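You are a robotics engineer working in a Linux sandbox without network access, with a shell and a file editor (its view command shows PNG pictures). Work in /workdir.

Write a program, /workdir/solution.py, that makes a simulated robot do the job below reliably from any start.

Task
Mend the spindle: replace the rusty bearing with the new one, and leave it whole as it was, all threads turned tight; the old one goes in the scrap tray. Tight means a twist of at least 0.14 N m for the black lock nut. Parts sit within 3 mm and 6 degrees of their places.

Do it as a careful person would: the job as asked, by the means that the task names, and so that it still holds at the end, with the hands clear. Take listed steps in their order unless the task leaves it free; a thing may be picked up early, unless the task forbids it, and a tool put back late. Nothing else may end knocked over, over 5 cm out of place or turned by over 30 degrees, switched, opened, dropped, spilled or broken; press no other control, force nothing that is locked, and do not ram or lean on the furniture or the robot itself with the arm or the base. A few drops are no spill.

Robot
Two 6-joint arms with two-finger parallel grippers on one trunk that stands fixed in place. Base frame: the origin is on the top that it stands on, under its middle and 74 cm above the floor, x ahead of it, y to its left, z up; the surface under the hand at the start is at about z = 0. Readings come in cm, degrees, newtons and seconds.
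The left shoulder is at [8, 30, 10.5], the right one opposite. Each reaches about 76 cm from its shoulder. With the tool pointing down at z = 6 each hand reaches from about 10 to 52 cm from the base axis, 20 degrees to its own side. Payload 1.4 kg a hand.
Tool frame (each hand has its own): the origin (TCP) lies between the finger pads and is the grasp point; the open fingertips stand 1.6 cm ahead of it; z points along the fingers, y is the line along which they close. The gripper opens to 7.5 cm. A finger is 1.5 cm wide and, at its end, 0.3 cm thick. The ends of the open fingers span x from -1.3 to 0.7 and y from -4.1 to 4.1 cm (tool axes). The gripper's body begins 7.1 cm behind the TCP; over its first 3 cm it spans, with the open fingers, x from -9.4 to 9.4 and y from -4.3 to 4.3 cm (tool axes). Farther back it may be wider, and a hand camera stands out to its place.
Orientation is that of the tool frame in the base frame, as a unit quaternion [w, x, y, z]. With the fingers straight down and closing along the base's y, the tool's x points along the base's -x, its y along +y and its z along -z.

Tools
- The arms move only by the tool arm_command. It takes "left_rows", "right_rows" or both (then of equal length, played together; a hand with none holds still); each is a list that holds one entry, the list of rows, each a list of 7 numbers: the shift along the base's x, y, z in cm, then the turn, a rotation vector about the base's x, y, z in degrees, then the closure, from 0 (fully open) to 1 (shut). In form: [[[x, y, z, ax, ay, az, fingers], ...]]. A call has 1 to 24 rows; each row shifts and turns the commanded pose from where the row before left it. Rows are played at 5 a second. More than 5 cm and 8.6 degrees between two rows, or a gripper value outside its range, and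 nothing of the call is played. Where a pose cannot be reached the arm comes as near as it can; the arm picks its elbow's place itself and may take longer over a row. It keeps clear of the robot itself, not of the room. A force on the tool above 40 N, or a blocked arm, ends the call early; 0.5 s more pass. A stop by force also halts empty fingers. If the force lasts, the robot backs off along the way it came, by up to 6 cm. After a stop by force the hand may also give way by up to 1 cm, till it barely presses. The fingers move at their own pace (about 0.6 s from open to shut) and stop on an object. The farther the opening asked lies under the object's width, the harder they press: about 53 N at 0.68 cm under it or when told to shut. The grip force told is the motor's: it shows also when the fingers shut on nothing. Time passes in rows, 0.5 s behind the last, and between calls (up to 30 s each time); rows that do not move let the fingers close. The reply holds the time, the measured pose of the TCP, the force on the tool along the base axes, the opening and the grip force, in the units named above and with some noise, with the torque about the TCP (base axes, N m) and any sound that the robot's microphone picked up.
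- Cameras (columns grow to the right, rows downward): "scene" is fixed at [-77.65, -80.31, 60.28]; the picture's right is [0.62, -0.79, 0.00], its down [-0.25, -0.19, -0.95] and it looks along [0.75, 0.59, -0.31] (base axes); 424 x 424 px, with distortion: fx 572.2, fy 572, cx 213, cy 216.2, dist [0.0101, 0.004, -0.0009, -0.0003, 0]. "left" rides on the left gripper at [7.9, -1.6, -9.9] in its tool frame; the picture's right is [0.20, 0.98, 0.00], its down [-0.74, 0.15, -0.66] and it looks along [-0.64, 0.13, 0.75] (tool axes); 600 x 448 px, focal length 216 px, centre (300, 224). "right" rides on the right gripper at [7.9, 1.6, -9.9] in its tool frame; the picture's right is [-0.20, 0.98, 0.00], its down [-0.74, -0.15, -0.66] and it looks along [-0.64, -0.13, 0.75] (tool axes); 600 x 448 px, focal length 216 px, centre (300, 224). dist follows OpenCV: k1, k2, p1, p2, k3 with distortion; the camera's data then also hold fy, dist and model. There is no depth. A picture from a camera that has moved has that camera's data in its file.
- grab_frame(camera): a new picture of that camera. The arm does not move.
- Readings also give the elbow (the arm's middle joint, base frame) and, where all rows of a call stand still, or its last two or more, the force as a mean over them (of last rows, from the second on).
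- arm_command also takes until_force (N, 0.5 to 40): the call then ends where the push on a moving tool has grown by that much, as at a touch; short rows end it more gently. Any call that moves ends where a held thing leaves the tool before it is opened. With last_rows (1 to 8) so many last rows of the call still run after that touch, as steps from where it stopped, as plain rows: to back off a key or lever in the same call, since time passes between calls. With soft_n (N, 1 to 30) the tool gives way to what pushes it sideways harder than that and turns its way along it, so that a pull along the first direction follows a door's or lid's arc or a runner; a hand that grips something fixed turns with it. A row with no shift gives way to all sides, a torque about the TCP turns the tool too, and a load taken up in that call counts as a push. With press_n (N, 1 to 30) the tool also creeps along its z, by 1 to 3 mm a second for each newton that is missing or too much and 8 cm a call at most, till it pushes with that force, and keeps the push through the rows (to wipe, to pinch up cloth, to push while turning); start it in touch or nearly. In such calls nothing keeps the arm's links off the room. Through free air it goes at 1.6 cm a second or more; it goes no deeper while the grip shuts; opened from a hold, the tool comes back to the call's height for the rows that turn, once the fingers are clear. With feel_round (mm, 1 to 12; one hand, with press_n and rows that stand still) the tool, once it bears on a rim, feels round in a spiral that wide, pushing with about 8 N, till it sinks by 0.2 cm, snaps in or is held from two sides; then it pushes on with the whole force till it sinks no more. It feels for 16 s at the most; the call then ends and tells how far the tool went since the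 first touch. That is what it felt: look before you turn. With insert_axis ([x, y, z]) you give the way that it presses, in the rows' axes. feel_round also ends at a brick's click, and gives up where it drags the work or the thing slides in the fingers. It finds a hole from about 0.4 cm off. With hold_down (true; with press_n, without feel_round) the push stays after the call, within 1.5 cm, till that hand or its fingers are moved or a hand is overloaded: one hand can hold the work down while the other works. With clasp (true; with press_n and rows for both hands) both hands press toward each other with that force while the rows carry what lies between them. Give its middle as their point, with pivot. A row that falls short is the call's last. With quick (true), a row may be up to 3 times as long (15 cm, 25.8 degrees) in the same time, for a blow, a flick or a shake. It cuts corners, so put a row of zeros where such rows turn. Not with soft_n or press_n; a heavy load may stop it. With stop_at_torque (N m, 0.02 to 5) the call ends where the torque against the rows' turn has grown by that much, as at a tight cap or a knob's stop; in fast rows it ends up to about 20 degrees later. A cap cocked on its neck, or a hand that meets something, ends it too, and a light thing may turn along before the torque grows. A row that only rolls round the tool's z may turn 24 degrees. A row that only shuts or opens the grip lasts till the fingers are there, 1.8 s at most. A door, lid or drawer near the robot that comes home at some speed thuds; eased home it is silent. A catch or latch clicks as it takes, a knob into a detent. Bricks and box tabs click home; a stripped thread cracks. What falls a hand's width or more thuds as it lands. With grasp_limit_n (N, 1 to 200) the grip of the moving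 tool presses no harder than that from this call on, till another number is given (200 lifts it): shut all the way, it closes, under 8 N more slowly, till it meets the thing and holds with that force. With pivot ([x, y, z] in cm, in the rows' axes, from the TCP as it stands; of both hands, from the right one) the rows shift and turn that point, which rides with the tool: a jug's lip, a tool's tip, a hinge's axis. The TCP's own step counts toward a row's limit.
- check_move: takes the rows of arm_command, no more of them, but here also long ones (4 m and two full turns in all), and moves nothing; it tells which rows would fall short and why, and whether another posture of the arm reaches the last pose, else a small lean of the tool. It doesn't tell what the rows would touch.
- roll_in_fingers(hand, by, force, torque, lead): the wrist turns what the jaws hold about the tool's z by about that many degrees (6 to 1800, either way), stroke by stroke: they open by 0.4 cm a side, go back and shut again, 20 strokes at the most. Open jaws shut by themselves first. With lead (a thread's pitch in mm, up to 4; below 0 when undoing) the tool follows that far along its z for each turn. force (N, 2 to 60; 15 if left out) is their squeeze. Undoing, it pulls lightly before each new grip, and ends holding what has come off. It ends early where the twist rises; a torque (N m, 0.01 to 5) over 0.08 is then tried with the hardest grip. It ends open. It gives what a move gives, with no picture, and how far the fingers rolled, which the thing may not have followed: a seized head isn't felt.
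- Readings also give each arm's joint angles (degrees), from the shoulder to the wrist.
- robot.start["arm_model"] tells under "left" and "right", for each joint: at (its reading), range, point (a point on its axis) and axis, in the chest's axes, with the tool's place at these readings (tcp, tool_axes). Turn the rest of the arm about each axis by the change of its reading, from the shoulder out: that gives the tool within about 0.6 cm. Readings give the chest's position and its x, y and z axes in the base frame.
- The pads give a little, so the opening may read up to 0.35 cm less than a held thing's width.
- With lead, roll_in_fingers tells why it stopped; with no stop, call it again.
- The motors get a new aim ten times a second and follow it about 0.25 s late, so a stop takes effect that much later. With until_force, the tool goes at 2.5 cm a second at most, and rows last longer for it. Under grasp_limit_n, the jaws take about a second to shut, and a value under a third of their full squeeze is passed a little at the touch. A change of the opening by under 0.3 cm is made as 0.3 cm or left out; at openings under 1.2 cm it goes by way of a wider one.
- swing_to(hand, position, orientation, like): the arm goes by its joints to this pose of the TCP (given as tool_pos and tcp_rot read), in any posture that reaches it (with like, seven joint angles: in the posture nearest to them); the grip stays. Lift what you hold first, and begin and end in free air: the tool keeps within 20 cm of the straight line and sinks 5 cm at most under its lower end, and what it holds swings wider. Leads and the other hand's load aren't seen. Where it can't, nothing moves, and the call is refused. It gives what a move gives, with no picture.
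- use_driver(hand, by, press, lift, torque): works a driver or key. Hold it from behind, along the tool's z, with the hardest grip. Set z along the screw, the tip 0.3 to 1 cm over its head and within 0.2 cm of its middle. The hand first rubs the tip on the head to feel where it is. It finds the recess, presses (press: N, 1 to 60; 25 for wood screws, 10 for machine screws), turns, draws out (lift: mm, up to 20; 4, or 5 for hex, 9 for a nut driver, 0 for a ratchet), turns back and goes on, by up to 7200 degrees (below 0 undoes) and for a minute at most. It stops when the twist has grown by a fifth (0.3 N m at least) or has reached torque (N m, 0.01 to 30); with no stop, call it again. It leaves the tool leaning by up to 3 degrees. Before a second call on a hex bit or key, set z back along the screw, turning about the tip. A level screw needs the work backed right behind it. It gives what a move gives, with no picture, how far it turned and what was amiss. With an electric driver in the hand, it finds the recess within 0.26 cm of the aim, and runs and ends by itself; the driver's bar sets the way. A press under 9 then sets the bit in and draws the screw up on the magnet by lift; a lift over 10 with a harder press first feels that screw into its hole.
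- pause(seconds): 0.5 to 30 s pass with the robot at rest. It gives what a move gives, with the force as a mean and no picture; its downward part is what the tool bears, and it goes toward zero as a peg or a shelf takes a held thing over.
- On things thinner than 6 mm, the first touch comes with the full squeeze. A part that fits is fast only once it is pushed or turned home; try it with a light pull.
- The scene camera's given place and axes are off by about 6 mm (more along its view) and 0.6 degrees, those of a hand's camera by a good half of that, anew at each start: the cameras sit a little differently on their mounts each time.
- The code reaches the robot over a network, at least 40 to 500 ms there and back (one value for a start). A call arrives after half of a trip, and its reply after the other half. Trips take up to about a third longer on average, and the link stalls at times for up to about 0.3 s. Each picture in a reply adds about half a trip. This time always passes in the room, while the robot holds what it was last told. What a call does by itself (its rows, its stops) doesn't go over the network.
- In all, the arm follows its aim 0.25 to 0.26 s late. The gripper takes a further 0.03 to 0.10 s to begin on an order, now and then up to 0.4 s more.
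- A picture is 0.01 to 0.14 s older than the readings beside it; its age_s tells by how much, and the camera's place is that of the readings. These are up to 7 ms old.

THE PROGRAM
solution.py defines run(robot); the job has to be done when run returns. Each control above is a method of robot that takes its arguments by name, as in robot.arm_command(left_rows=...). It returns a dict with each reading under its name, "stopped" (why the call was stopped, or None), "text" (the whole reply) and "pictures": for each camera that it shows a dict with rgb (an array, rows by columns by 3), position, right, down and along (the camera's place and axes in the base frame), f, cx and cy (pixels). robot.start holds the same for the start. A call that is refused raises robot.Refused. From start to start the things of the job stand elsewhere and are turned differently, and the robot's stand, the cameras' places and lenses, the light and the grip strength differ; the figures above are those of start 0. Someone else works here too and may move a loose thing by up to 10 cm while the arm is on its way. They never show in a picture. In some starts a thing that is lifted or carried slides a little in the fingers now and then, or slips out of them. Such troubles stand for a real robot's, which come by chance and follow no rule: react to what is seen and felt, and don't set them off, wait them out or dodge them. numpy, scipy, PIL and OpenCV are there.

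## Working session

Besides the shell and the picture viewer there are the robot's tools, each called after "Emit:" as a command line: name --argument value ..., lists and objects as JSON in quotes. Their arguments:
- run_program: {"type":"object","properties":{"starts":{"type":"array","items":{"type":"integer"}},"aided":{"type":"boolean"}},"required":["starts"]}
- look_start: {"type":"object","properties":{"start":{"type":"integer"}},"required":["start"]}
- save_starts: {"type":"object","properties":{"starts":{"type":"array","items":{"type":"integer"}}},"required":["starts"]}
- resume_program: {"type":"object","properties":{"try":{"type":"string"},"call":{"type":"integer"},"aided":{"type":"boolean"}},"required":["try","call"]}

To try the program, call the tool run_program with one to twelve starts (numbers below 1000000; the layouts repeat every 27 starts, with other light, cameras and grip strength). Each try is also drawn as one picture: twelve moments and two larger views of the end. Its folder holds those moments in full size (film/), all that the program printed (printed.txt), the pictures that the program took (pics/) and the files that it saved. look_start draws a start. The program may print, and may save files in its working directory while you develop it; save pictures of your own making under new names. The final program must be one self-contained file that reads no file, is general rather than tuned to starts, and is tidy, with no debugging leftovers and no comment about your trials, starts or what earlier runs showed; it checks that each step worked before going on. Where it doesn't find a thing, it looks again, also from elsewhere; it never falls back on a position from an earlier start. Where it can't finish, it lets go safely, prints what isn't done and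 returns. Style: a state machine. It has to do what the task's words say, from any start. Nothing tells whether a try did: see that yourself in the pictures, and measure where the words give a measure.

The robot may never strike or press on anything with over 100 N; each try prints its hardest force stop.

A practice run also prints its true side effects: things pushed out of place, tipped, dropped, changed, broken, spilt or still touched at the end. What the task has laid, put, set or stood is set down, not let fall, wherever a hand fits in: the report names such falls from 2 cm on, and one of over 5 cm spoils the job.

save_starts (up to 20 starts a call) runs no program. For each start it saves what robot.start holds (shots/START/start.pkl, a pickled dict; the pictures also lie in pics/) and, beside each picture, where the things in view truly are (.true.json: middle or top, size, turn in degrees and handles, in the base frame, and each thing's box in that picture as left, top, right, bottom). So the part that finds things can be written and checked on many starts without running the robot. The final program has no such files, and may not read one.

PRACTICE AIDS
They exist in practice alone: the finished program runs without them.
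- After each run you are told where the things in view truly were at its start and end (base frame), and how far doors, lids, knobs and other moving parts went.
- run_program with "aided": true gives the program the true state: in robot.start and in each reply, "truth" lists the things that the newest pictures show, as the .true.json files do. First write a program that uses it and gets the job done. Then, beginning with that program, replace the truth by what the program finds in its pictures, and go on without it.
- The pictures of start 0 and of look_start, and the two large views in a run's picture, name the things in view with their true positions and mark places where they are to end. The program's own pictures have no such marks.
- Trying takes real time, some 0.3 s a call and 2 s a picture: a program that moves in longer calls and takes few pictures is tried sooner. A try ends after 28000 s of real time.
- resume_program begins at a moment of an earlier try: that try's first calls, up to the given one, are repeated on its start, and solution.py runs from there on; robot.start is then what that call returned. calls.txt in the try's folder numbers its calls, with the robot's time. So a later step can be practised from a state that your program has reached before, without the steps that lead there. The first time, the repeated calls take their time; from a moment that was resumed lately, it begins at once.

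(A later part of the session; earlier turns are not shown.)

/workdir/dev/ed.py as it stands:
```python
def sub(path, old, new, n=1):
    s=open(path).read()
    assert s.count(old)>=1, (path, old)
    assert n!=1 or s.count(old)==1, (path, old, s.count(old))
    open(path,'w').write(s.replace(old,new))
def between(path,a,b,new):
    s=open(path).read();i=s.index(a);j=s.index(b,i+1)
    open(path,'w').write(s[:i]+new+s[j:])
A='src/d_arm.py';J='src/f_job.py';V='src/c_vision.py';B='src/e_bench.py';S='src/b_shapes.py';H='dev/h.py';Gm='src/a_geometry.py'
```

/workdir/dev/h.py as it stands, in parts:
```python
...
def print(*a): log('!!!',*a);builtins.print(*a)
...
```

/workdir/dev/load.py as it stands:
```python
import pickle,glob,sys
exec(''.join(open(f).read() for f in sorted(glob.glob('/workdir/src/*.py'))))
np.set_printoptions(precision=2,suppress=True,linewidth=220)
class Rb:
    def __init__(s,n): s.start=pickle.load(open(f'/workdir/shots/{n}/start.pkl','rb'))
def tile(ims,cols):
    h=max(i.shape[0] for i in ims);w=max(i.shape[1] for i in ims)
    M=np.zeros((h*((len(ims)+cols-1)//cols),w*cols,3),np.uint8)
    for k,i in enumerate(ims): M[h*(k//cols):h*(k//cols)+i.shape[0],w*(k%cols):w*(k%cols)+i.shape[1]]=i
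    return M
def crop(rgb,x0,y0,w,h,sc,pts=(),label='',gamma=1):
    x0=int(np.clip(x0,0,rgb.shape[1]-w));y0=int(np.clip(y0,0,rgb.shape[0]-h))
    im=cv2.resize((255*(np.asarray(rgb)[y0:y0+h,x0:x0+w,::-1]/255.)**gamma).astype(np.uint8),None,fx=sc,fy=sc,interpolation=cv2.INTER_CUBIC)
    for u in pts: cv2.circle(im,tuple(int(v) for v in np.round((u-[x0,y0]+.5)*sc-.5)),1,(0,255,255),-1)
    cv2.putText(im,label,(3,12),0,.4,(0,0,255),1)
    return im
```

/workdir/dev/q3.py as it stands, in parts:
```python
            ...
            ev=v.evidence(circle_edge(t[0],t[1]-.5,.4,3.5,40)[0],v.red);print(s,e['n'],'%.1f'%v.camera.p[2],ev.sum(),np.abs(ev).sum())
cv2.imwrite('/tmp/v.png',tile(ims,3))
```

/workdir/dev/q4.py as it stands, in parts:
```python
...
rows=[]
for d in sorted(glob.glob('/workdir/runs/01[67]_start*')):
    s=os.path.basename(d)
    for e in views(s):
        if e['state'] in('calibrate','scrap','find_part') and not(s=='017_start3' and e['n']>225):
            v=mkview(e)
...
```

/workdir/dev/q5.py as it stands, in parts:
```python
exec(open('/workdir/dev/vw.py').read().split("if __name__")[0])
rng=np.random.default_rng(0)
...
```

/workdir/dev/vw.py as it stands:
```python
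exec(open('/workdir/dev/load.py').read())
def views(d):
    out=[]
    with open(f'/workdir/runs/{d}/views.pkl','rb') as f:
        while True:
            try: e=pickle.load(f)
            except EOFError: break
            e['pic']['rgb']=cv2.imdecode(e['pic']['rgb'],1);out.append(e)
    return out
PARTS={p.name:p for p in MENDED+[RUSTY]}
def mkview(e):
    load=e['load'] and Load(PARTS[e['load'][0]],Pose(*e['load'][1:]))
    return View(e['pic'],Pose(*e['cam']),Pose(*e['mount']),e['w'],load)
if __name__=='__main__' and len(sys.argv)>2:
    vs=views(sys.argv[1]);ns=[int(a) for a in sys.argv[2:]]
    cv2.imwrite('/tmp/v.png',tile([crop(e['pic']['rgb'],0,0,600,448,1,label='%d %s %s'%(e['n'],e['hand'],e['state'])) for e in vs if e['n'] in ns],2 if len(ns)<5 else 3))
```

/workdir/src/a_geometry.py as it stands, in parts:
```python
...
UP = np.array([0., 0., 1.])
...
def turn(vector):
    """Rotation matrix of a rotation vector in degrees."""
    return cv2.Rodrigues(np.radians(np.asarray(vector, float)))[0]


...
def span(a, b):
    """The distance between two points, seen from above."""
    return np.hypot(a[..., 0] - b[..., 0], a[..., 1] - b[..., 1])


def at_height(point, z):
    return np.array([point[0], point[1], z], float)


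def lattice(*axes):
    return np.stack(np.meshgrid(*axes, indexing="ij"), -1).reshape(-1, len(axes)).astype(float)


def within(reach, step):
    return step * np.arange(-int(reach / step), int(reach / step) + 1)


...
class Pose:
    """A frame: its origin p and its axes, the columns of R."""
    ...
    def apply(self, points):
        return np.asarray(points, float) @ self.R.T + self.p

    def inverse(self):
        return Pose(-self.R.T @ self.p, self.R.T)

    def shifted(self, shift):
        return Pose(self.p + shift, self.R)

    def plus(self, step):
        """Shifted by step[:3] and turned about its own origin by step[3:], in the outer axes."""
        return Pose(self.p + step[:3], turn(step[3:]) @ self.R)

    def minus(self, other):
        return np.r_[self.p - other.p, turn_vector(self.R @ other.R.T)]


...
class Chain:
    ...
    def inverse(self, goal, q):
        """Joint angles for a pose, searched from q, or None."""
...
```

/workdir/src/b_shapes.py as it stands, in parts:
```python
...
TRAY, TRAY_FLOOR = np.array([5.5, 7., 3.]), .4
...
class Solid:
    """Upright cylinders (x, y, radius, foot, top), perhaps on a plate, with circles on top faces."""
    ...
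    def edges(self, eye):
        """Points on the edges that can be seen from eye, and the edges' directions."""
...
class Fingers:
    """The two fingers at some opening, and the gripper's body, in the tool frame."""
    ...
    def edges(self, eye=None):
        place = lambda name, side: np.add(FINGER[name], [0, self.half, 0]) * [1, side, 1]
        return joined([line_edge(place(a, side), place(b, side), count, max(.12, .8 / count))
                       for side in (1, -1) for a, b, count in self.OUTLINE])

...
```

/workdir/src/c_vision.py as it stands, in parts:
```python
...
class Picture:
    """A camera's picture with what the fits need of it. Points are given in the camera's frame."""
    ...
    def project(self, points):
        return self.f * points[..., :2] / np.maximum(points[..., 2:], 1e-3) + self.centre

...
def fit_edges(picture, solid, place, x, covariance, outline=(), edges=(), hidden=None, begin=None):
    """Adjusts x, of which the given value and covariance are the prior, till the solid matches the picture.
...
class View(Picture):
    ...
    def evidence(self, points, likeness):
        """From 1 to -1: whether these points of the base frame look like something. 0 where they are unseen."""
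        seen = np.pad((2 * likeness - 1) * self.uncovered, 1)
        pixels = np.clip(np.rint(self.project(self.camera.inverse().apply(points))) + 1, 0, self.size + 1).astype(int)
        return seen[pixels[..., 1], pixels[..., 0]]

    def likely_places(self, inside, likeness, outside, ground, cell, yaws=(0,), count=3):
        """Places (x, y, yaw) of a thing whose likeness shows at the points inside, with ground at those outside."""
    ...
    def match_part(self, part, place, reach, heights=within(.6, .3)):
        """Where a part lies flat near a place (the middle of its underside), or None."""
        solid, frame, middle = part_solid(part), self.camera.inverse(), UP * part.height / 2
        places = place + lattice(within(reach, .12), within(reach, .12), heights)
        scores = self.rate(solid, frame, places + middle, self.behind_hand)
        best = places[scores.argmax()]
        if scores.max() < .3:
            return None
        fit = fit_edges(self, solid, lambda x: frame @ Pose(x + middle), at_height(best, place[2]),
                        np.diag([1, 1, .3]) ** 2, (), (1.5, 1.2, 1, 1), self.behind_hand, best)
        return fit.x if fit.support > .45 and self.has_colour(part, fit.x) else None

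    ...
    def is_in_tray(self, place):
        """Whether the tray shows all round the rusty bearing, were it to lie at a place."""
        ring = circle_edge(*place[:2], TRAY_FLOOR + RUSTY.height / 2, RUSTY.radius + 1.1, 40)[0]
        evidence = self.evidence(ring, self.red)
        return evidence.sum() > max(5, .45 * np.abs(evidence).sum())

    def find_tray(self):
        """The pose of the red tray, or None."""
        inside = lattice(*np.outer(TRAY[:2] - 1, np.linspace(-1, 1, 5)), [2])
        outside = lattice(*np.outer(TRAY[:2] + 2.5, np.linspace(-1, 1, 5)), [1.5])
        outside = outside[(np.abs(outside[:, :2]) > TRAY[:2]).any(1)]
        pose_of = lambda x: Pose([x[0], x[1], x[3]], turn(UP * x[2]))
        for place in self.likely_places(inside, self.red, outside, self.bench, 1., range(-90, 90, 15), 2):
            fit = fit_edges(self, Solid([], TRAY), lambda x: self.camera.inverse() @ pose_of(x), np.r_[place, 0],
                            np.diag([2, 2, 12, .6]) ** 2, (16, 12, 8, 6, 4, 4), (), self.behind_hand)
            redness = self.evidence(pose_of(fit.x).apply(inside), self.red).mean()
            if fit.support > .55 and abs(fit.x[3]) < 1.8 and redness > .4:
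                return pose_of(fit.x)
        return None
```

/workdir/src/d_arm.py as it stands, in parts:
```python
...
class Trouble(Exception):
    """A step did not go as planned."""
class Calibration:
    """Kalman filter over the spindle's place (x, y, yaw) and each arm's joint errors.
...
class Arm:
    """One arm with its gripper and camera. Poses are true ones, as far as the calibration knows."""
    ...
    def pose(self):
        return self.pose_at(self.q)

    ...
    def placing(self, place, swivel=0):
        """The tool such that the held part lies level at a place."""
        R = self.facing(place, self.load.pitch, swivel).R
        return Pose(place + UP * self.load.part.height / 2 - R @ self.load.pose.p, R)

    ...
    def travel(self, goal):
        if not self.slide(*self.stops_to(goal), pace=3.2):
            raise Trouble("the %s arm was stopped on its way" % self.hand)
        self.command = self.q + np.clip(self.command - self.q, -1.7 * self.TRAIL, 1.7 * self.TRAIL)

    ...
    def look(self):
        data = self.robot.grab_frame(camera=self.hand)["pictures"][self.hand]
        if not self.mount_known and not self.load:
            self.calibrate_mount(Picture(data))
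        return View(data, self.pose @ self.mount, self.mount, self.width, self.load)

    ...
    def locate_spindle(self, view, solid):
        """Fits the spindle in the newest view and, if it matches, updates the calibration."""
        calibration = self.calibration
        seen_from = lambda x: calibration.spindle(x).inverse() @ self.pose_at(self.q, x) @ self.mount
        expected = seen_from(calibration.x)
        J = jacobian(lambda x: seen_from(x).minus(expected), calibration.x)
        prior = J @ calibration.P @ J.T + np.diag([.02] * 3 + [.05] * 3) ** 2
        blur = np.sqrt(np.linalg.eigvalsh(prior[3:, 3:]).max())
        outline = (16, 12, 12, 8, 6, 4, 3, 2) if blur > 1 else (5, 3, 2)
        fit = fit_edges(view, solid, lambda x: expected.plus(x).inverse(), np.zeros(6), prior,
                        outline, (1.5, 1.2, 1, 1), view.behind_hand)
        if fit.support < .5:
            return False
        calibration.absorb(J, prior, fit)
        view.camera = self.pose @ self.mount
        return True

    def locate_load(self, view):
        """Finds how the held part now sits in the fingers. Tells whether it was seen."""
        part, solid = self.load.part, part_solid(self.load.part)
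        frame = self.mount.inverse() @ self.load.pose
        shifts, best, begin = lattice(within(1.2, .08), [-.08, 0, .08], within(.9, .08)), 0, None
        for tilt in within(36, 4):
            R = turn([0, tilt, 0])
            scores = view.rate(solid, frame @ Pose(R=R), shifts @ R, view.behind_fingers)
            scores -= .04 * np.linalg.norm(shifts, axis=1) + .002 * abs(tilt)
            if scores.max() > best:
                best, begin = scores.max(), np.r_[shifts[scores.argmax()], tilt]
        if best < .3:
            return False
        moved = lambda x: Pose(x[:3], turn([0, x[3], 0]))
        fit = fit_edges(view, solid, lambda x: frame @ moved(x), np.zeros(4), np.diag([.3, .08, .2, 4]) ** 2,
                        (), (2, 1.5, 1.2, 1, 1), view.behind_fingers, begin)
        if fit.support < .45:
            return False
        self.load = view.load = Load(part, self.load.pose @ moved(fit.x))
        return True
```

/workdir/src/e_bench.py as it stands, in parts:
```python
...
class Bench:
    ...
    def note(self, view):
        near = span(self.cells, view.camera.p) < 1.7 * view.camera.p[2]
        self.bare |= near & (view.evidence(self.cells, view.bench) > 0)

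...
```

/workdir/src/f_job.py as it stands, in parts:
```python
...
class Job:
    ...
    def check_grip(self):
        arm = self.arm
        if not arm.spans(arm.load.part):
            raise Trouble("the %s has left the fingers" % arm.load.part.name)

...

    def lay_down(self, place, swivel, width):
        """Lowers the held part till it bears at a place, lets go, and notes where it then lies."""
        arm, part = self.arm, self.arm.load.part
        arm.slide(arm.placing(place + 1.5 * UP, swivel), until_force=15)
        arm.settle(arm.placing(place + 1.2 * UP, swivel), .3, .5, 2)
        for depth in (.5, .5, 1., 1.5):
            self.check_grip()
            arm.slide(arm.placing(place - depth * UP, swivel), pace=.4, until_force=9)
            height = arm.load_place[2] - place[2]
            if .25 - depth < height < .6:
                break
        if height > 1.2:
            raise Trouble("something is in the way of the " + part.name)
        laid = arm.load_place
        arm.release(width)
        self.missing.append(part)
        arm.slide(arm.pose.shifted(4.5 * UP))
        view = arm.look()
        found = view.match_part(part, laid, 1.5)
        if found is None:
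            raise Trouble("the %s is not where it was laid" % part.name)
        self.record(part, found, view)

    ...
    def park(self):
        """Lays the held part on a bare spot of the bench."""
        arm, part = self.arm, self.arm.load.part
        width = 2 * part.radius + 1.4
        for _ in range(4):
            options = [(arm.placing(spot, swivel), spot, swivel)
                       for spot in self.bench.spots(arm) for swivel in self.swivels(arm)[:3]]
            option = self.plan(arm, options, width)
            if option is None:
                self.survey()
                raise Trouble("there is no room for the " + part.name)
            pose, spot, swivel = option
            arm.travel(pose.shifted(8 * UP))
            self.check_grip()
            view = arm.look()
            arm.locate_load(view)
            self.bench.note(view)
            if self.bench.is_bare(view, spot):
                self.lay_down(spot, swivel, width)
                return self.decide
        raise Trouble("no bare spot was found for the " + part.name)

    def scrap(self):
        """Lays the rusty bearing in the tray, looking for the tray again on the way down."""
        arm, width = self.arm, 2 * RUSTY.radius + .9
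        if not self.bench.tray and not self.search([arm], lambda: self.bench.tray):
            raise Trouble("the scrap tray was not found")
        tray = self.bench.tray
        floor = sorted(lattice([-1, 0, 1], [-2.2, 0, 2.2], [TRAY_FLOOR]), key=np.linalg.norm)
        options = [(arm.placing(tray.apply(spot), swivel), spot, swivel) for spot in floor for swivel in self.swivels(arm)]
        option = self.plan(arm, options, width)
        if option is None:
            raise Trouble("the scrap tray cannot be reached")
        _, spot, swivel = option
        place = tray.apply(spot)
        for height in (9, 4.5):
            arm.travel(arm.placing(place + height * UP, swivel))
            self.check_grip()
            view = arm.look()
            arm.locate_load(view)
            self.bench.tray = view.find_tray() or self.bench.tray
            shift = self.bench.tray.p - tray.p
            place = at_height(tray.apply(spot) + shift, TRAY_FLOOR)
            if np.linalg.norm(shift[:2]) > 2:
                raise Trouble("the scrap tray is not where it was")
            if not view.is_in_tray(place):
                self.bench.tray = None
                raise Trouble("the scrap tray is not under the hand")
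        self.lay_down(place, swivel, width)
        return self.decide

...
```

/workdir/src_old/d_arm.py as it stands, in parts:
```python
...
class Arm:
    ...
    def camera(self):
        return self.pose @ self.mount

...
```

```bash
cd /workdir && grep -h -E "spindle [0-9]|^==|!!!" runs/017_start5/log.txt | cut -c1-110 | head -90; for s in runs/01[567]_start*; do echo -n "$(basename $s): "; grep -h "   spindle" $s/log.txt | awk '{split($5,a,"/"); print a[1]}' | sort -n | awk '{v[NR]=$1} END{print NR, v[1], v[2], v[3], v[4], v[int(NR*.25)+1], v[int(NR/2)+1], v[NR]}'; done
```

```text
== retract call 0 t 0.0 left ['rusty', 'spacer', 'red', 'flinger', 'toothed', 'thrust', 'lock'] rise 0.00 load
== find_spindle call 6 t 13.7 left ['rusty', 'spacer', 'red', 'flinger', 'toothed', 'thrust', 'lock'] rise 0.0
   spindle 8 True sup 0.61/777 [-1.38 -0.12 -0.21 -0.86  0.24  2.94] S [13.98  3.73 -2.74]
   spindle 8 True sup 0.61/777 [ 0.   -0.25 -0.22 -0.9   0.2   0.2 ] S [13.97  3.64 -2.83]
   spindle 8 True sup 0.62/777 [ 0.04 -0.31 -0.21 -0.91  0.22  0.1 ] S [13.95  3.63 -2.82]
== calibrate call 8 t 17.1 left ['rusty', 'spacer', 'red', 'flinger', 'toothed', 'thrust', 'lock'] rise 0.00 l
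   spindle 10 True sup 0.61/800 [ 0.03  0.09 -0.01  0.16 -0.32  0.17] S [14.08  3.67 -2.06]
   spindle 12 True sup 0.56/757 [-0.16 -0.12 -0.01  0.14 -0.15 -0.04] S [14.37  3.75 -0.65]
   spindle 14 False sup 0.41/566 [ 0.1  -0.14 -0.02  0.01  0.25  0.3 ] S [14.37  3.75 -0.65]
   spindle 16 False sup 0.48/752 [-0.11 -0.17 -0.09  0.13 -0.34 -0.39] S [14.37  3.75 -0.65]
!!! calibrate: the left arm could not be calibrated
== recover call 16 t 27.3 left ['rusty', 'spacer', 'red', 'flinger', 'toothed', 'thrust', 'lock'] rise 0.00 lo
== find_spindle call 18 t 30.2 left ['rusty', 'spacer', 'red', 'flinger', 'toothed', 'thrust', 'lock'] rise 0.
   spindle 21 False sup 0.20/822 [-2.93  3.07 -0.29 -1.15  0.36 -6.06] S [-2.47  5.06 15.  ]
   spindle 21 False sup 0.22/354 [ 1.28 -0.54  0.12  1.9  -0.51  0.46] S [ 15.53 -21.94   0.  ]
   spindle 21 False sup 0.20/689 [ 2.22 -1.48 -0.03  2.2   5.36 -0.92] S [ 20.53 -20.94 -90.  ]
   spindle 24 True sup 0.63/773 [-0.74 -0.26 -0.15 -1.01  0.15  2.97] S [13.82  4.34 -2.59]
   spindle 24 True sup 0.63/773 [ 0.05 -0.28 -0.15 -1.01  0.12  0.39] S [13.76  4.32 -2.79]
   spindle 24 True sup 0.62/773 [ 0.07 -0.29 -0.15 -1.01  0.12  0.19] S [13.75  4.32 -2.81]
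== calibrate call 24 t 43.4 left ['rusty', 'spacer', 'red', 'flinger', 'toothed', 'thrust', 'lock'] rise 0.00 
   spindle 26 True sup 0.60/798 [ 0.02  0.68  0.03  0.31 -0.26 -0.01] S [14.16  4.48  0.65]
   spindle 28 True sup 0.57/752 [-0.02 -0.09 -0.11  0.25 -0.32 -0.17] S [14.29  4.4   0.82]
   spindle 30 True sup 0.53/574 [ 0.23 -0.1  -0.06  0.11 -0.26  0.31] S [14.11  4.43  0.22]
   spindle 32 True sup 0.51/752 [-0.11 -0.08 -0.01  0.16 -0.15 -0.37] S [14.2   4.41  0.2 ]
== calibrate call 38 t 62.6 left ['rusty', 'spacer', 'red', 'flinger', 'toothed', 'thrust', 'lock'] rise 0.00 
   spindle 41 True sup 0.64/749 [ 0.17 -0.98  0.18 -1.75 -2.41 -0.65] S [14.28  4.47  0.43]
   spindle 43 True sup 0.65/765 [-0.27  0.02 -0.06 -0.2   0.02  0.17] S [14.17  4.48  0.2 ]
   spindle 45 True sup 0.64/679 [-0.28  0.04 -0.04  0.    0.37  0.32] S [14.1   4.49  0.04]
   spindle 47 True sup 0.65/738 [ 0.21  0.04 -0.07  0.18 -0.38  0.24] S [14.14  4.53  0.15]
== unscrew call 53 t 87.5 right ['rusty', 'spacer', 'red', 'flinger', 'toothed', 'thrust', 'lock'] rise 0.00 l
   spindle 56 True sup 0.54/679 [ 0.04 -0.    0.01  0.14 -0.11  0.09] S [14.13  4.55  0.15]
   spindle 58 True sup 0.54/668 [ 0.07 -0.07 -0.01 -0.23 -0.2   0.16] S [14.13  4.57  0.16]
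   spindle 65 False sup 0.49/682 [ 0.03 -0.18 -0.02 -0.28 -0.18 -0.  ] S [14.13  4.57  0.16]
   spindle 66 False sup 0.49/682 [ 0.04 -0.16  0.02 -0.32 -0.15  0.01] S [14.13  4.57  0.16]
!!! unscrew: the spindle does not look as expected
== recover call 66 t 119.8 left ['rusty', 'spacer', 'red', 'flinger', 'toothed', 'thrust', 'lock'] rise 0.27 l
== unscrew call 68 t 124.3 left ['rusty', 'spacer', 'red', 'flinger', 'toothed', 'thrust', 'lock'] rise 0.27 l
   spindle 70 False sup 0.48/682 [ 0.02 -0.01 -0.03  0.19 -0.19  0.15] S [14.13  4.57  0.16]
   spindle 71 False sup 0.50/682 [ 0.02 -0.01 -0.03  0.19 -0.19  0.16] S [14.13  4.57  0.16]
!!! unscrew: the spindle does not look as expected
== recover call 71 t 128.6 left ['rusty', 'spacer', 'red', 'flinger', 'toothed', 'thrust', 'lock'] rise 0.27 l
== unscrew call 73 t 132.1 left ['rusty', 'spacer', 'red', 'flinger', 'toothed', 'thrust', 'lock'] rise 0.27 l
   spindle 75 True sup 0.54/686 [-0.04 -0.04 -0.04  0.17 -0.22 -0.07] S [14.12  4.57  0.18]
   spindle 78 True sup 0.54/669 [ 0.01 -0.07 -0.01 -0.27  0.1   0.05] S [14.13  4.57  0.15]
   spindle 86 False sup 0.48/696 [ 0.13 -0.19 -0.1  -0.13 -0.3   0.22] S [14.13  4.57  0.15]
   spindle 87 False sup 0.48/696 [ 0.13 -0.19 -0.1  -0.12 -0.3   0.21] S [14.13  4.57  0.15]
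!!! unscrew: the spindle does not look as expected
== recover call 87 t 161.5 left ['rusty', 'spacer', 'red', 'flinger', 'toothed', 'thrust', 'lock'] rise 0.52 l
== unscrew call 89 t 165.9 left ['rusty', 'spacer', 'red', 'flinger', 'toothed', 'thrust', 'lock'] rise 0.52 l
   spindle 91 False sup 0.50/690 [ 0.02  0.05  0.09  0.19 -0.19  0.11] S [14.13  4.57  0.15]
   spindle 92 True sup 0.51/690 [ 0.02  0.04  0.09  0.2  -0.18  0.13] S [14.13  4.58  0.16]
   spindle 95 False sup 0.49/681 [-0.01 -0.07  0.04 -0.3  -0.07  0.  ] S [14.13  4.58  0.16]
   spindle 96 False sup 0.50/681 [-0.01 -0.08  0.03 -0.3  -0.06  0.  ] S [14.13  4.58  0.16]
!!! unscrew: the spindle does not look as expected
== recover call 96 t 173.8 left ['rusty', 'spacer', 'red', 'flinger', 'toothed', 'thrust', 'lock'] rise 0.52 l
== unscrew call 98 t 178.2 left ['rusty', 'spacer', 'red', 'flinger', 'toothed', 'thrust', 'lock'] rise 0.52 l
   spindle 100 False sup 0.48/684 [-0.08 -0.01  0.08  0.03  0.05 -0.17] S [14.13  4.58  0.16]
   spindle 101 False sup 0.48/684 [-0.08 -0.02  0.08  0.03  0.04 -0.19] S [14.13  4.58  0.16]
!!! unscrew: the spindle does not look as expected
== recover call 101 t 179.6 left ['rusty', 'spacer', 'red', 'flinger', 'toothed', 'thrust', 'lock'] rise 0.52 
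== unscrew call 103 t 183.1 left ['rusty', 'spacer', 'red', 'flinger', 'toothed', 'thrust', 'lock'] rise 0.52 
   spindle 105 False sup 0.47/651 [ 0.01  0.03  0.08  0.14 -0.08  0.08] S [14.13  4.58  0.16]
   spindle 106 False sup 0.49/651 [ 0.01  0.03  0.09  0.15 -0.08  0.09] S [14.13  4.58  0.16]
!!! unscrew: the spindle does not look as expected
== give_up call 106 t 184.6 left ['rusty', 'spacer', 'red', 'flinger', 'toothed', 'thrust', 'lock'] rise 0.52 
!!! Not done: the rusty bearing is not in the scrap tray; the new bearing is not on the spindle; the lock nut 
015_start0: 62 0.58 0.59 0.63 0.64 0.69 0.73 0.84
015_start12: 57 0.62 0.66 0.67 0.69 0.72 0.74 0.85
016_start1: 71 0.22 0.37 0.41 0.58 0.69 0.72 0.80
016_start11: 61 0.63 0.63 0.65 0.66 0.71 0.72 0.83
016_start17: 29 0.64 0.66 0.69 0.70 0.71 0.73 0.80
016_start2: 57 0.65 0.66 0.66 0.67 0.71 0.73 0.83
016_start20: 59 0.61 0.62 0.62 0.63 0.70 0.73 0.82
016_start23: 57 0.63 0.64 0.65 0.65 0.69 0.72 0.81
016_start24: 31 0.00 0.00 0.00 0.00 0.02 0.04 0.58
016_start25: 29 0.63 0.64 0.66 0.67 0.69 0.71 0.75
016_start27: 57 0.63 0.64 0.65 0.66 0.72 0.75 0.86
016_start3: 29 0.65 0.67 0.67 0.67 0.68 0.70 0.81
016_start4: 62 0.12 0.16 0.16 0.60 0.67 0.70 0.85
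016_start7: 28 0.11 0.12 0.13 0.13 0.16 0.19 0.71
017_start13: 59 0.55 0.55 0.56 0.57 0.64 0.68 0.74
017_start17: 59 0.64 0.64 0.65 0.66 0.69 0.72 0.83
017_start21: 60 0.49 0.55 0.56 0.56 0.60 0.63 0.77
017_start22: 59 0.66 0.69 0.69 0.70 0.73 0.76 0.83
017_start24: 61 0.15 0.24 0.54 0.55 0.61 0.63 0.77
017_start25: 60 0.60 0.63 0.63 0.63 0.68 0.71 0.77
017_start26: 62 0.16 0.19 0.29 0.58 0.70 0.74 0.81
017_start28: 62 0.17 0.17 0.35 0.38 0.70 0.73 0.83
017_start3: 37 0.64 0.65 0.65 0.68 0.70 0.72 0.81
017_start5: 39 0.20 0.20 0.22 0.41 0.48 0.51 0.65
017_start7: 64 0.12 0.14 0.26 0.62 0.71 0.73 0.82
017_start9: 59 0.61 0.63 0.63 0.65 0.69 0.71 0.85
```

```bash
cd /workdir && export OMP_NUM_THREADS=1 OPENBLAS_NUM_THREADS=1 && cp -r src src_017 && python3 - <<'E'
exec(open('dev/ed.py').read())
between(V,'    def find_tray(self):','        return None\n' if False else '        return None',"@@@") if False else None
s=open(V).read()
i=s.index('    def find_tray(self):')
s=s[:i]+'''    def find_tray(self):
        """The pose of the red tray, if it stands near, or None."""
        inside = lattice(*np.outer(TRAY[:2] - 1, np.linspace(-1, 1, 5)), [2])
        outside = lattice(*np.outer(TRAY[:2] + 2.5, np.linspace(-1, 1, 5)), [1.5])
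        outside = outside[(np.abs(outside[:, :2]) > TRAY[:2]).any(1)]
        pose_of = lambda x: Pose([x[0], x[1], x[3]], turn(UP * x[2]))
        best, found = .72, None
        for place in self.likely_places(inside, self.red, outside, self.bench, 1., range(-90, 90, 15)):
            fit = fit_edges(self, Solid([], TRAY), lambda x: self.camera.inverse() @ pose_of(x), np.r_[place, 0],
                            np.diag([2, 2, 12, .6]) ** 2, (16, 12, 8, 6, 4, 4), (), self.behind_hand)
            red = self.evidence(pose_of(fit.x).apply(inside), self.red).mean() > .62
            if fit.support > best and red and abs(fit.x[3]) < 1.8 and span(fit.x, self.camera.p) < 30:
                best, found = fit.support, pose_of(fit.x)
        return found
'''
open(V,'w').write(s)
sub(V,"return fit.x if fit.support > .45 and","return fit.x if fit.support > .36 and")
sub(A,"if fit.support < .5:\n            return False\n        calibration.absorb","if fit.support < (.46 if blur > 1 else .33):\n            return False\n        calibration.absorb")
sub(A,"if fit.support < .45:","if fit.support < .35:")
sub(J,'''    def lay_down(self, place, swivel, width):''','''    def hover(self, place, swivel):
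        """Brings the held part to a place in the air and takes a picture from there."""
        self.arm.travel(self.arm.placing(place, swivel))
        self.check_grip()
        view = self.arm.look()
        self.arm.locate_load(view)
        return view

    def lay_down(self, place, swivel, width):''')
sub(J,'''            pose, spot, swivel = option
            arm.travel(pose.shifted(8 * UP))
            self.check_grip()
            view = arm.look()
            arm.locate_load(view)
            self.bench.note(view)
''','''            _, spot, swivel = option
            view = self.hover(spot + 8 * UP, swivel)
            self.bench.note(view)
''')
between(J,'''        place = tray.apply(spot)
        for height in (9, 4.5):''','''        self.lay_down(place, swivel, width)''','''        self.bench.tray = self.hover(tray.apply(spot) + 9 * UP, swivel).find_tray() or tray
        if span(self.bench.tray.p, tray.p) > 2:
            raise Trouble("the scrap tray is not where it was")
        place = at_height(tray.apply(spot) + self.bench.tray.p - tray.p, TRAY_FLOOR)
        if not self.hover(place + 4.5 * UP, swivel).is_in_tray(place):
            self.bench.tray = None
            raise Trouble("the scrap tray is not under the hand")
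''')
E
cat > dev/q6.py <<'E'
exec(open('/workdir/dev/vw.py').read().split("if __name__")[0])
import os
for d in sorted(glob.glob('/workdir/runs/01[67]_start*')):
    s=os.path.basename(d);out=[]
    for e in views(s):
        if e['state'] in('calibrate','scrap','find_part') and not(s=='017_start3' and e['n']>260) and not (s=='016_start1' and e['n']>270):
            v=mkview(e);t=v.find_tray()
            tr=[x for x in e['truth'] or [] if 'tray' in x['name'] and 'centre' in x]
            if t: out.append('%s%d%s:%s'%(e['hand'][0],e['n'],e['state'][0],'%.1f'%span(t.p,np.array(tr[0]['centre'])) if tr else str(t.p[:2])))
            elif e['state']=='scrap': out.append('%d-'%e['n'])
    print(s,*out,flush=True)
E
python3 dev/q6.py
```

```text
016_start1 r19c:0.8 r258s:1.1 260- r262s:0.8 r266s:1.1 268- r270s:0.7
016_start11 r29c:0.7 r31c:1.4 r213s:1.0 r215s:0.9 r221s:0.9
016_start17 r31c:0.6 r33c:0.5
016_start2 r31c:0.7 r202s:0.9 r204s:0.7 r210s:0.7
016_start20 r29c:1.6 r31c:1.0 r40f:1.0 r42f:1.4 r229s:1.4 r231s:1.4 r237s:1.4
016_start23 r29c:0.7 r31c:0.1 r201s:0.5 r203s:0.6 r209s:0.6
016_start24
016_start25 r29c:0.9 r31c:1.4
016_start27 r31c:0.8 r33c:1.0 r198s:1.0 r200s:1.0 r206s:0.9
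016_start3 r21c:0.4 r29c:0.2 r31c:0.9
016_start4 r19c:1.5 r21c:1.2 r217s:0.6 r219s:0.6 r225s:0.6
016_start7
017_start13 r33c:1.0 r35c:1.9 r217s:1.3 r219s:1.3 r226s:1.3
017_start17 r35c:0.7 r214s:0.7 216- r222s:0.6
017_start21 r25c:0.5 r33c:1.0 r205s:1.7 r207s:1.7 r216s:1.7
017_start22 r33c:0.4 r35c:1.1 r209s:0.7 r211s:0.7 r217s:0.6
017_start24 r35c:1.9 r220s:2.1 r222s:2.0 r228s:1.9
017_start25 r25c:1.4 r33c:0.9 r35c:1.5 r222s:1.2 r224s:1.2 r232s:1.1
017_start26 r23c:1.5 r206s:2.1 r208s:2.1 r214s:2.1
017_start28 r23c:1.0 r219s:1.1 r221s:0.9 r227s:0.9
017_start3 r33c:0.3 r35c:1.0 207- 209- 220- r245f:1.1 r247f:0.3
017_start5 r49c:0.7 r51c:1.1
017_start7 r23c:1.5 r25c:0.8 r213s:1.0 r215s:1.1 r221s:1.2
017_start9 r35c:1.0 r202s:0.9 r204s:0.8 r210s:0.7
```

Emit:
save_starts --starts '[1000,1001,1002,1003,1004,1005,1006,1007,1008,1009,1010,1011,1012,1013,1014,1015,1016,1017,1018,1019]'

```text
shots/1000: start.pkl, pics/000_scene.true.json, pics/000_right.true.json, pics/000_left.true.json
shots/1001: start.pkl, pics/000_scene.true.json, pics/000_right.true.json, pics/000_left.true.json
shots/1002: start.pkl, pics/000_scene.true.json, pics/000_right.true.json, pics/000_left.true.json
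shots/1003: start.pkl, pics/000_scene.true.json, pics/000_right.true.json, pics/000_left.true.json
shots/1004: start.pkl, pics/000_scene.true.json, pics/000_right.true.json, pics/000_left.true.json
shots/1005: start.pkl, pics/000_scene.true.json, pics/000_right.true.json, pics/000_left.true.json
shots/1006: start.pkl, pics/000_scene.true.json, pics/000_right.true.json, pics/000_left.true.json
shots/1007: start.pkl, pics/000_scene.true.json, pics/000_right.true.json, pics/000_left.true.json
shots/1008: start.pkl, pics/000_scene.true.json, pics/000_right.true.json, pics/000_left.true.json
shots/1009: start.pkl, pics/000_scene.true.json, pics/000_right.true.json, pics/000_left.true.json
shots/1010: start.pkl, pics/000_scene.true.json, pics/000_right.true.json, pics/000_left.true.json
shots/1011: start.pkl, pics/000_scene.true.json, pics/000_right.true.json, pics/000_left.true.json
shots/1012: start.pkl, pics/000_scene.true.json, pics/000_right.true.json, pics/000_left.true.json
shots/1013: start.pkl, pics/000_scene.true.json, pics/000_right.true.json, pics/000_left.true.json
shots/1014: start.pkl, pics/000_scene.true.json, pics/000_right.true.json, pics/000_left.true.json
shots/1015: start.pkl, pics/000_scene.true.json, pics/000_right.true.json, pics/000_left.true.json
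shots/1016: start.pkl, pics/000_scene.true.json, pics/000_right.true.json, pics/000_left.true.json
shots/1017: start.pkl, pics/000_scene.true.json, pics/000_right.true.json, pics/000_left.true.json
shots/1018: start.pkl, pics/000_scene.true.json, pics/000_right.true.json, pics/000_left.true.json
shots/1019: start.pkl, pics/000_scene.true.json, pics/000_right.true.json, pics/000_left.true.json
```

Emit:
save_starts --starts '[1020,1021,1022,1023,1024,1025,1026,1027,1028,1029,1030,1031,1032,1033,1034,1035,1036,1037,1038,1039]'

```text
shots/1020: start.pkl, pics/000_scene.true.json, pics/000_right.true.json, pics/000_left.true.json
shots/1021: start.pkl, pics/000_scene.true.json, pics/000_right.true.json, pics/000_left.true.json
shots/1022: start.pkl, pics/000_scene.true.json, pics/000_right.true.json, pics/000_left.true.json
shots/1023: start.pkl, pics/000_scene.true.json, pics/000_right.true.json, pics/000_left.true.json
shots/1024: start.pkl, pics/000_scene.true.json, pics/000_right.true.json, pics/000_left.true.json
shots/1025: start.pkl, pics/000_scene.true.json, pics/000_right.true.json, pics/000_left.true.json
shots/1026: start.pkl, pics/000_scene.true.json, pics/000_right.true.json, pics/000_left.true.json
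shots/1027: start.pkl, pics/000_scene.true.json, pics/000_right.true.json, pics/000_left.true.json
shots/1028: start.pkl, pics/000_scene.true.json, pics/000_right.true.json, pics/000_left.true.json
shots/1029: start.pkl, pics/000_scene.true.json, pics/000_right.true.json, pics/000_left.true.json
shots/1030: start.pkl, pics/000_scene.true.json, pics/000_right.true.json, pics/000_left.true.json
shots/1031: start.pkl, pics/000_scene.true.json, pics/000_right.true.json, pics/000_left.true.json
shots/1032: start.pkl, pics/000_scene.true.json, pics/000_right.true.json, pics/000_left.true.json
shots/1033: start.pkl, pics/000_scene.true.json, pics/000_right.true.json, pics/000_left.true.json
shots/1034: start.pkl, pics/000_scene.true.json, pics/000_right.true.json, pics/000_left.true.json
shots/1035: start.pkl, pics/000_scene.true.json, pics/000_right.true.json, pics/000_left.true.json
shots/1036: start.pkl, pics/000_scene.true.json, pics/000_right.true.json, pics/000_left.true.json
shots/1037: start.pkl, pics/000_scene.true.json, pics/000_right.true.json, pics/000_left.true.json
shots/1038: start.pkl, pics/000_scene.true.json, pics/000_right.true.json, pics/000_left.true.json
shots/1039: start.pkl, pics/000_scene.true.json, pics/000_right.true.json, pics/000_left.true.json
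```

```bash
cd /workdir && export OMP_NUM_THREADS=1 OPENBLAS_NUM_THREADS=1 && cat > dev/q7.py <<'E'
exec(open('/workdir/dev/load.py').read())
_f=fit_edges;L=[]
def fit_edges(*a,**k): r=_f(*a,**k);L.append(r.support);return r
rows=[]
for n in list(range(30))+list(range(1000,1040)):
    rb=Rb(n)
    for h in('left','right'):
        L.clear();a=Arm(rb,h,Calibration());p=Picture(rb.start['pictures'][h])
        b=p.rgb[p.bench>.9];hp=p.rgb-cv2.GaussianBlur(p.rgb,(0,0),2)
        g=cv2.GaussianBlur(p.rgb,(0,0),.5).mean(2);g2=cv2.GaussianBlur(p.rgb,(0,0),2.5).mean(2)
        gr=lambda g:np.percentile(np.hypot(*np.gradient(g)),99.5)
        rows.append((max(L),n,h,np.median(b,0) if len(b) else 0,len(b),hp[p.bench>.9].std(),gr(g)/gr(g2)))
for r in sorted(rows,key=lambda r:r[0])[:14]: print('%.2f'%r[0],*r[1:5],'noise %.1f sharp %.2f'%r[5:])
print('--blur')
for r in sorted(rows,key=lambda r:r[6])[:10]: print('%.2f'%r[0],*r[1:5],'noise %.1f sharp %.2f'%r[5:])
print('--dim')
for r in sorted(rows,key=lambda r:np.sum(r[3]))[:10]: print('%.2f'%r[0],*r[1:5],'noise %.1f sharp %.2f'%r[5:])
print('--bright')
for r in sorted(rows,key=lambda r:-np.sum(r[3]))[:5]: print('%.2f'%r[0],*r[1:5],'noise %.1f sharp %.2f'%r[5:])
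print('--noisy')
for r in sorted(rows,key=lambda r:-r[5])[:5]: print('%.2f'%r[0],*r[1:5],'noise %.1f sharp %.2f'%r[5:])
print('--ref')
for r in rows:
    if r[1] in(5,21,13): print('%.2f'%r[0],*r[1:5],'noise %.1f sharp %.2f'%r[5:])
E
python3 dev/q7.py
```

```text
0.51 1004 left [ 78. 109.  97.] 104280 noise 2.9 sharp 3.60
0.90 4 right [ 89. 120. 103.] 95994 noise 2.7 sharp 3.51
0.91 15 left [ 84. 114.  99.] 100462 noise 2.5 sharp 2.88
0.93 21 left [ 91. 119. 102.] 93660 noise 2.5 sharp 2.48
0.93 1018 left [ 90. 120. 104.] 110672 noise 2.9 sharp 2.27
0.94 8 right [114. 157. 139.] 121713 noise 3.4 sharp 3.75
0.94 1013 left [ 74. 106. 101.] 102109 noise 2.7 sharp 2.56
0.94 1022 left [ 75. 105.  88.] 102298 noise 1.6 sharp 2.40
0.95 4 left [ 85. 111.  95.] 126474 noise 2.4 sharp 2.73
0.95 26 right [ 79. 106.  92.] 101507 noise 2.6 sharp 3.13
0.95 1001 left [ 96. 132. 119.] 120939 noise 2.6 sharp 3.17
0.95 1015 left [ 85. 120. 113.] 116146 noise 1.8 sharp 2.75
0.95 1025 right [ 95. 133. 118.] 102458 noise 2.0 sharp 2.31
0.95 1030 right [ 95. 129. 110.] 96228 noise 2.5 sharp 2.91
--blur
0.97 1019 left [ 72. 102.  88.] 128968 noise 1.3 sharp 2.05
1.00 1003 left [ 87. 126. 121.] 127993 noise 2.2 sharp 2.08
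0.99 13 right [ 81. 107.  88.] 102783 noise 2.5 sharp 2.09
0.97 1036 left [ 85. 118. 103.] 100710 noise 2.2 sharp 2.13
0.99 1030 left [ 91. 128. 114.] 126091 noise 2.5 sharp 2.17
1.00 6 right [ 88. 125. 110.] 116817 noise 1.9 sharp 2.18
0.97 24 left [ 71. 100.  90.] 85777 noise 1.9 sharp 2.19
0.99 6 left [ 85. 116. 100.] 106026 noise 2.8 sharp 2.20
0.95 1034 left [ 76. 101.  85.] 106473 noise 2.9 sharp 2.23
0.99 1001 right [ 85. 119. 107.] 123230 noise 2.8 sharp 2.26
--dim
0.97 20 left [60. 83. 75.] 130415 noise 2.7 sharp 3.43
1.00 1016 left [65. 90. 80.] 122710 noise 2.8 sharp 3.13
0.99 10 left [67. 92. 83.] 101278 noise 2.7 sharp 2.39
0.96 5 left [69. 94. 84.] 107257 noise 1.3 sharp 2.30
1.00 1028 left [72. 96. 79.] 118688 noise 2.1 sharp 2.64
1.00 1016 right [67. 95. 87.] 114978 noise 2.3 sharp 2.89
0.97 1027 left [73. 97. 79.] 118223 noise 2.3 sharp 2.54
0.99 10 right [73. 97. 85.] 116163 noise 2.2 sharp 3.51
0.97 24 left [ 71. 100.  90.] 85777 noise 1.9 sharp 2.19
0.97 1019 left [ 72. 102.  88.] 128968 noise 1.3 sharp 2.05
--bright
0.96 7 left [111. 156. 145.] 124660 noise 4.0 sharp 2.86
0.94 8 right [114. 157. 139.] 121713 noise 3.4 sharp 3.75
0.99 1006 left [114. 152. 130.] 121304 noise 2.6 sharp 2.33
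0.97 29 right [108. 151. 134.] 122027 noise 3.3 sharp 3.01
0.99 1002 right [114. 149. 129.] 105175 noise 3.9 sharp 2.93
--noisy
1.00 3 right [ 82. 116. 103.] 104656 noise 4.3 sharp 3.81
0.97 23 right [ 84. 117. 104.] 101819 noise 4.3 sharp 3.69
0.99 1019 right [ 93. 126. 110.] 106243 noise 4.1 sharp 3.94
0.96 16 right [ 80. 113. 104.] 110592 noise 4.1 sharp 3.49
1.00 1022 right [ 89. 125. 112.] 101677 noise 4.1 sharp 2.83
--ref
0.96 5 left [69. 94. 84.] 107257 noise 1.3 sharp 2.30
1.00 5 right [ 74. 101.  90.] 105641 noise 3.2 sharp 2.39
1.00 13 left [ 79. 107.  91.] 114229 noise 1.9 sharp 2.31
0.99 13 right [ 81. 107.  88.] 102783 noise 2.5 sharp 2.09
0.93 21 left [ 91. 119. 102.] 93660 noise 2.5 sharp 2.48
1.00 21 right [107. 136. 112.] 130403 noise 3.3 sharp 2.79
```

```bash
cd /workdir && export OMP_NUM_THREADS=1 OPENBLAS_NUM_THREADS=1 && cat > dev/q8.py <<'E'
exec(open('/workdir/dev/load.py').read())
_f=fit_edges;L=[]
def fit_edges(*a,**k): r=_f(*a,**k);L.append(r);return r
rb=Rb(1004);a=Arm(rb,'left',Calibration());p=Picture(rb.start['pictures']['left'])
for f in L: print('%.2f'%f.support,f.x)
pts=p.project(a.mount.inverse().apply(Fingers(a.width).edges()[0]))
cv2.imwrite('/tmp/v.png',crop(p.rgb,0,0,600,448,2,pts))
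E
python3 dev/q8.py
```

```text
0.26 [-0.19 -0.39  0.09  0.04 -0.01  0.12]
0.28 [-0.18 -0.39  0.1   0.04 -0.01  0.12]
0.24 [-0.05  0.47  0.03  0.    0.03 -0.17]
0.16 [ 0.15 -0.1   0.13  0.05  0.06 -0.01]
0.29 [-0.18 -0.39  0.1   0.04 -0.01  0.12]
0.24 [ 0.03  0.48  0.04 -0.01  0.05 -0.18]
0.26 [-0.26 -0.38  0.01  0.02 -0.02  0.14]
0.40 [-0.65 -0.34 -0.22  0.1  -0.18  0.01]
0.51 [-0.6   0.44 -0.36  0.01 -0.12 -0.11]
```

View /tmp/v.png

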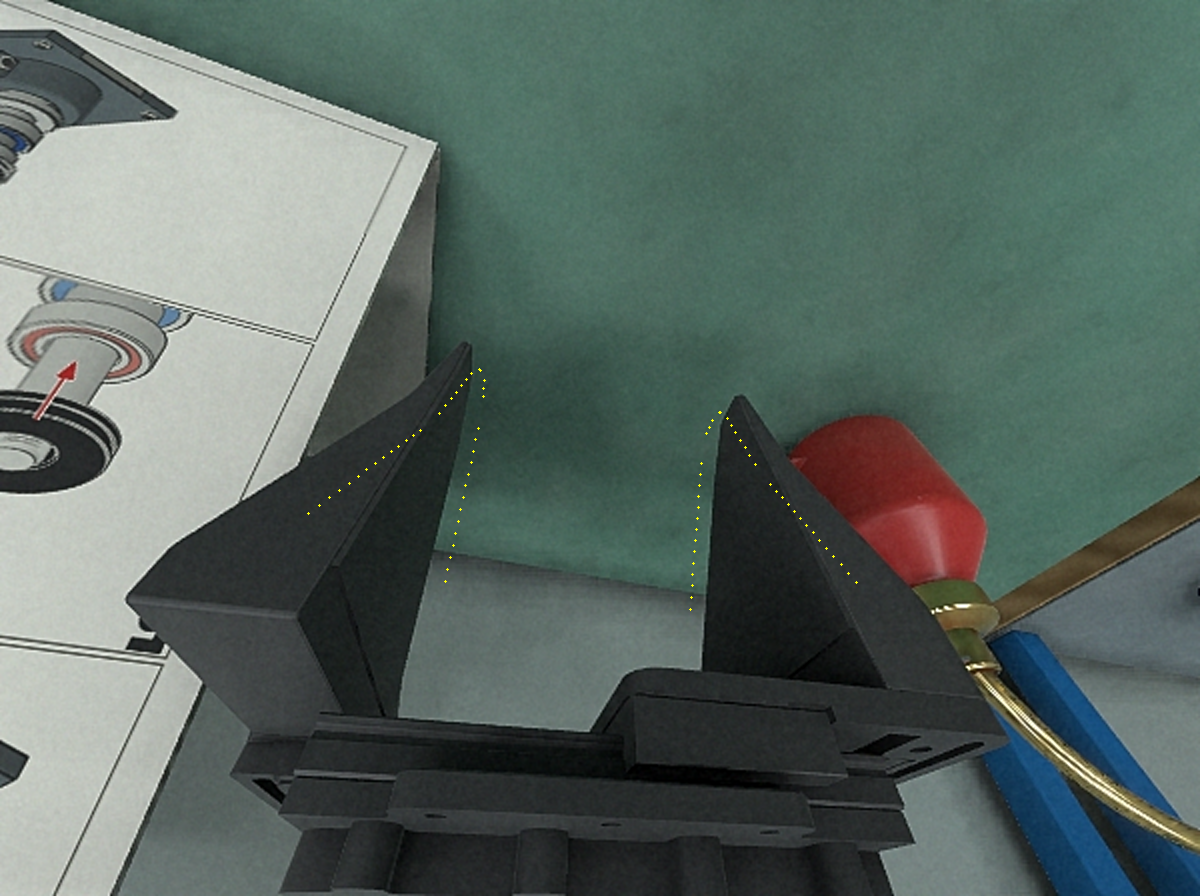

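```bash
cd /workdir && export OMP_NUM_THREADS=1 OPENBLAS_NUM_THREADS=1 && cat > dev/q8.py <<'E'
exec(open('/workdir/dev/load.py').read())
import time
begins=sorted(lattice(*[within(1.2,.4)]*3),key=np.linalg.norm)
for n in list(range(30))+list(range(1000,1040)):
    rb=Rb(n)
    for h in('left','right'):
        a=Arm(rb,h,Calibration());p=Picture(rb.start['pictures'][h]);old=a.mount
        m=a.chain.tool.inverse()@p.told_pose
        t=time.time();mx=0
        for k,b in enumerate(begins):
            fit=fit_edges(p,Fingers(a.width),lambda x:m.plus(x).inverse(),np.zeros(6),np.eye(6)*.35**2,edges=(6,4,3,2,1.5,1,1),begin=np.r_[b,0,0,0])
            if fit.support>.85: break
            mx=max(mx,fit.support)
        d=m.plus(fit.x).minus(old)
        if k>5 or np.abs(d[:3]).max()>.03 or mx>.6: print(n,h,k,'%.2f other %.2f'%(fit.support,mx),fit.x,d,'%.1fs'%(time.time()-t))
E
python3 dev/q8.py
```

```text
1004 left 34 0.96 other 0.53 [-1.37  0.21  0.93  0.22 -0.06 -0.11] [-1.37  0.21  0.93  0.22 -0.06 -0.11] 0.4s
```

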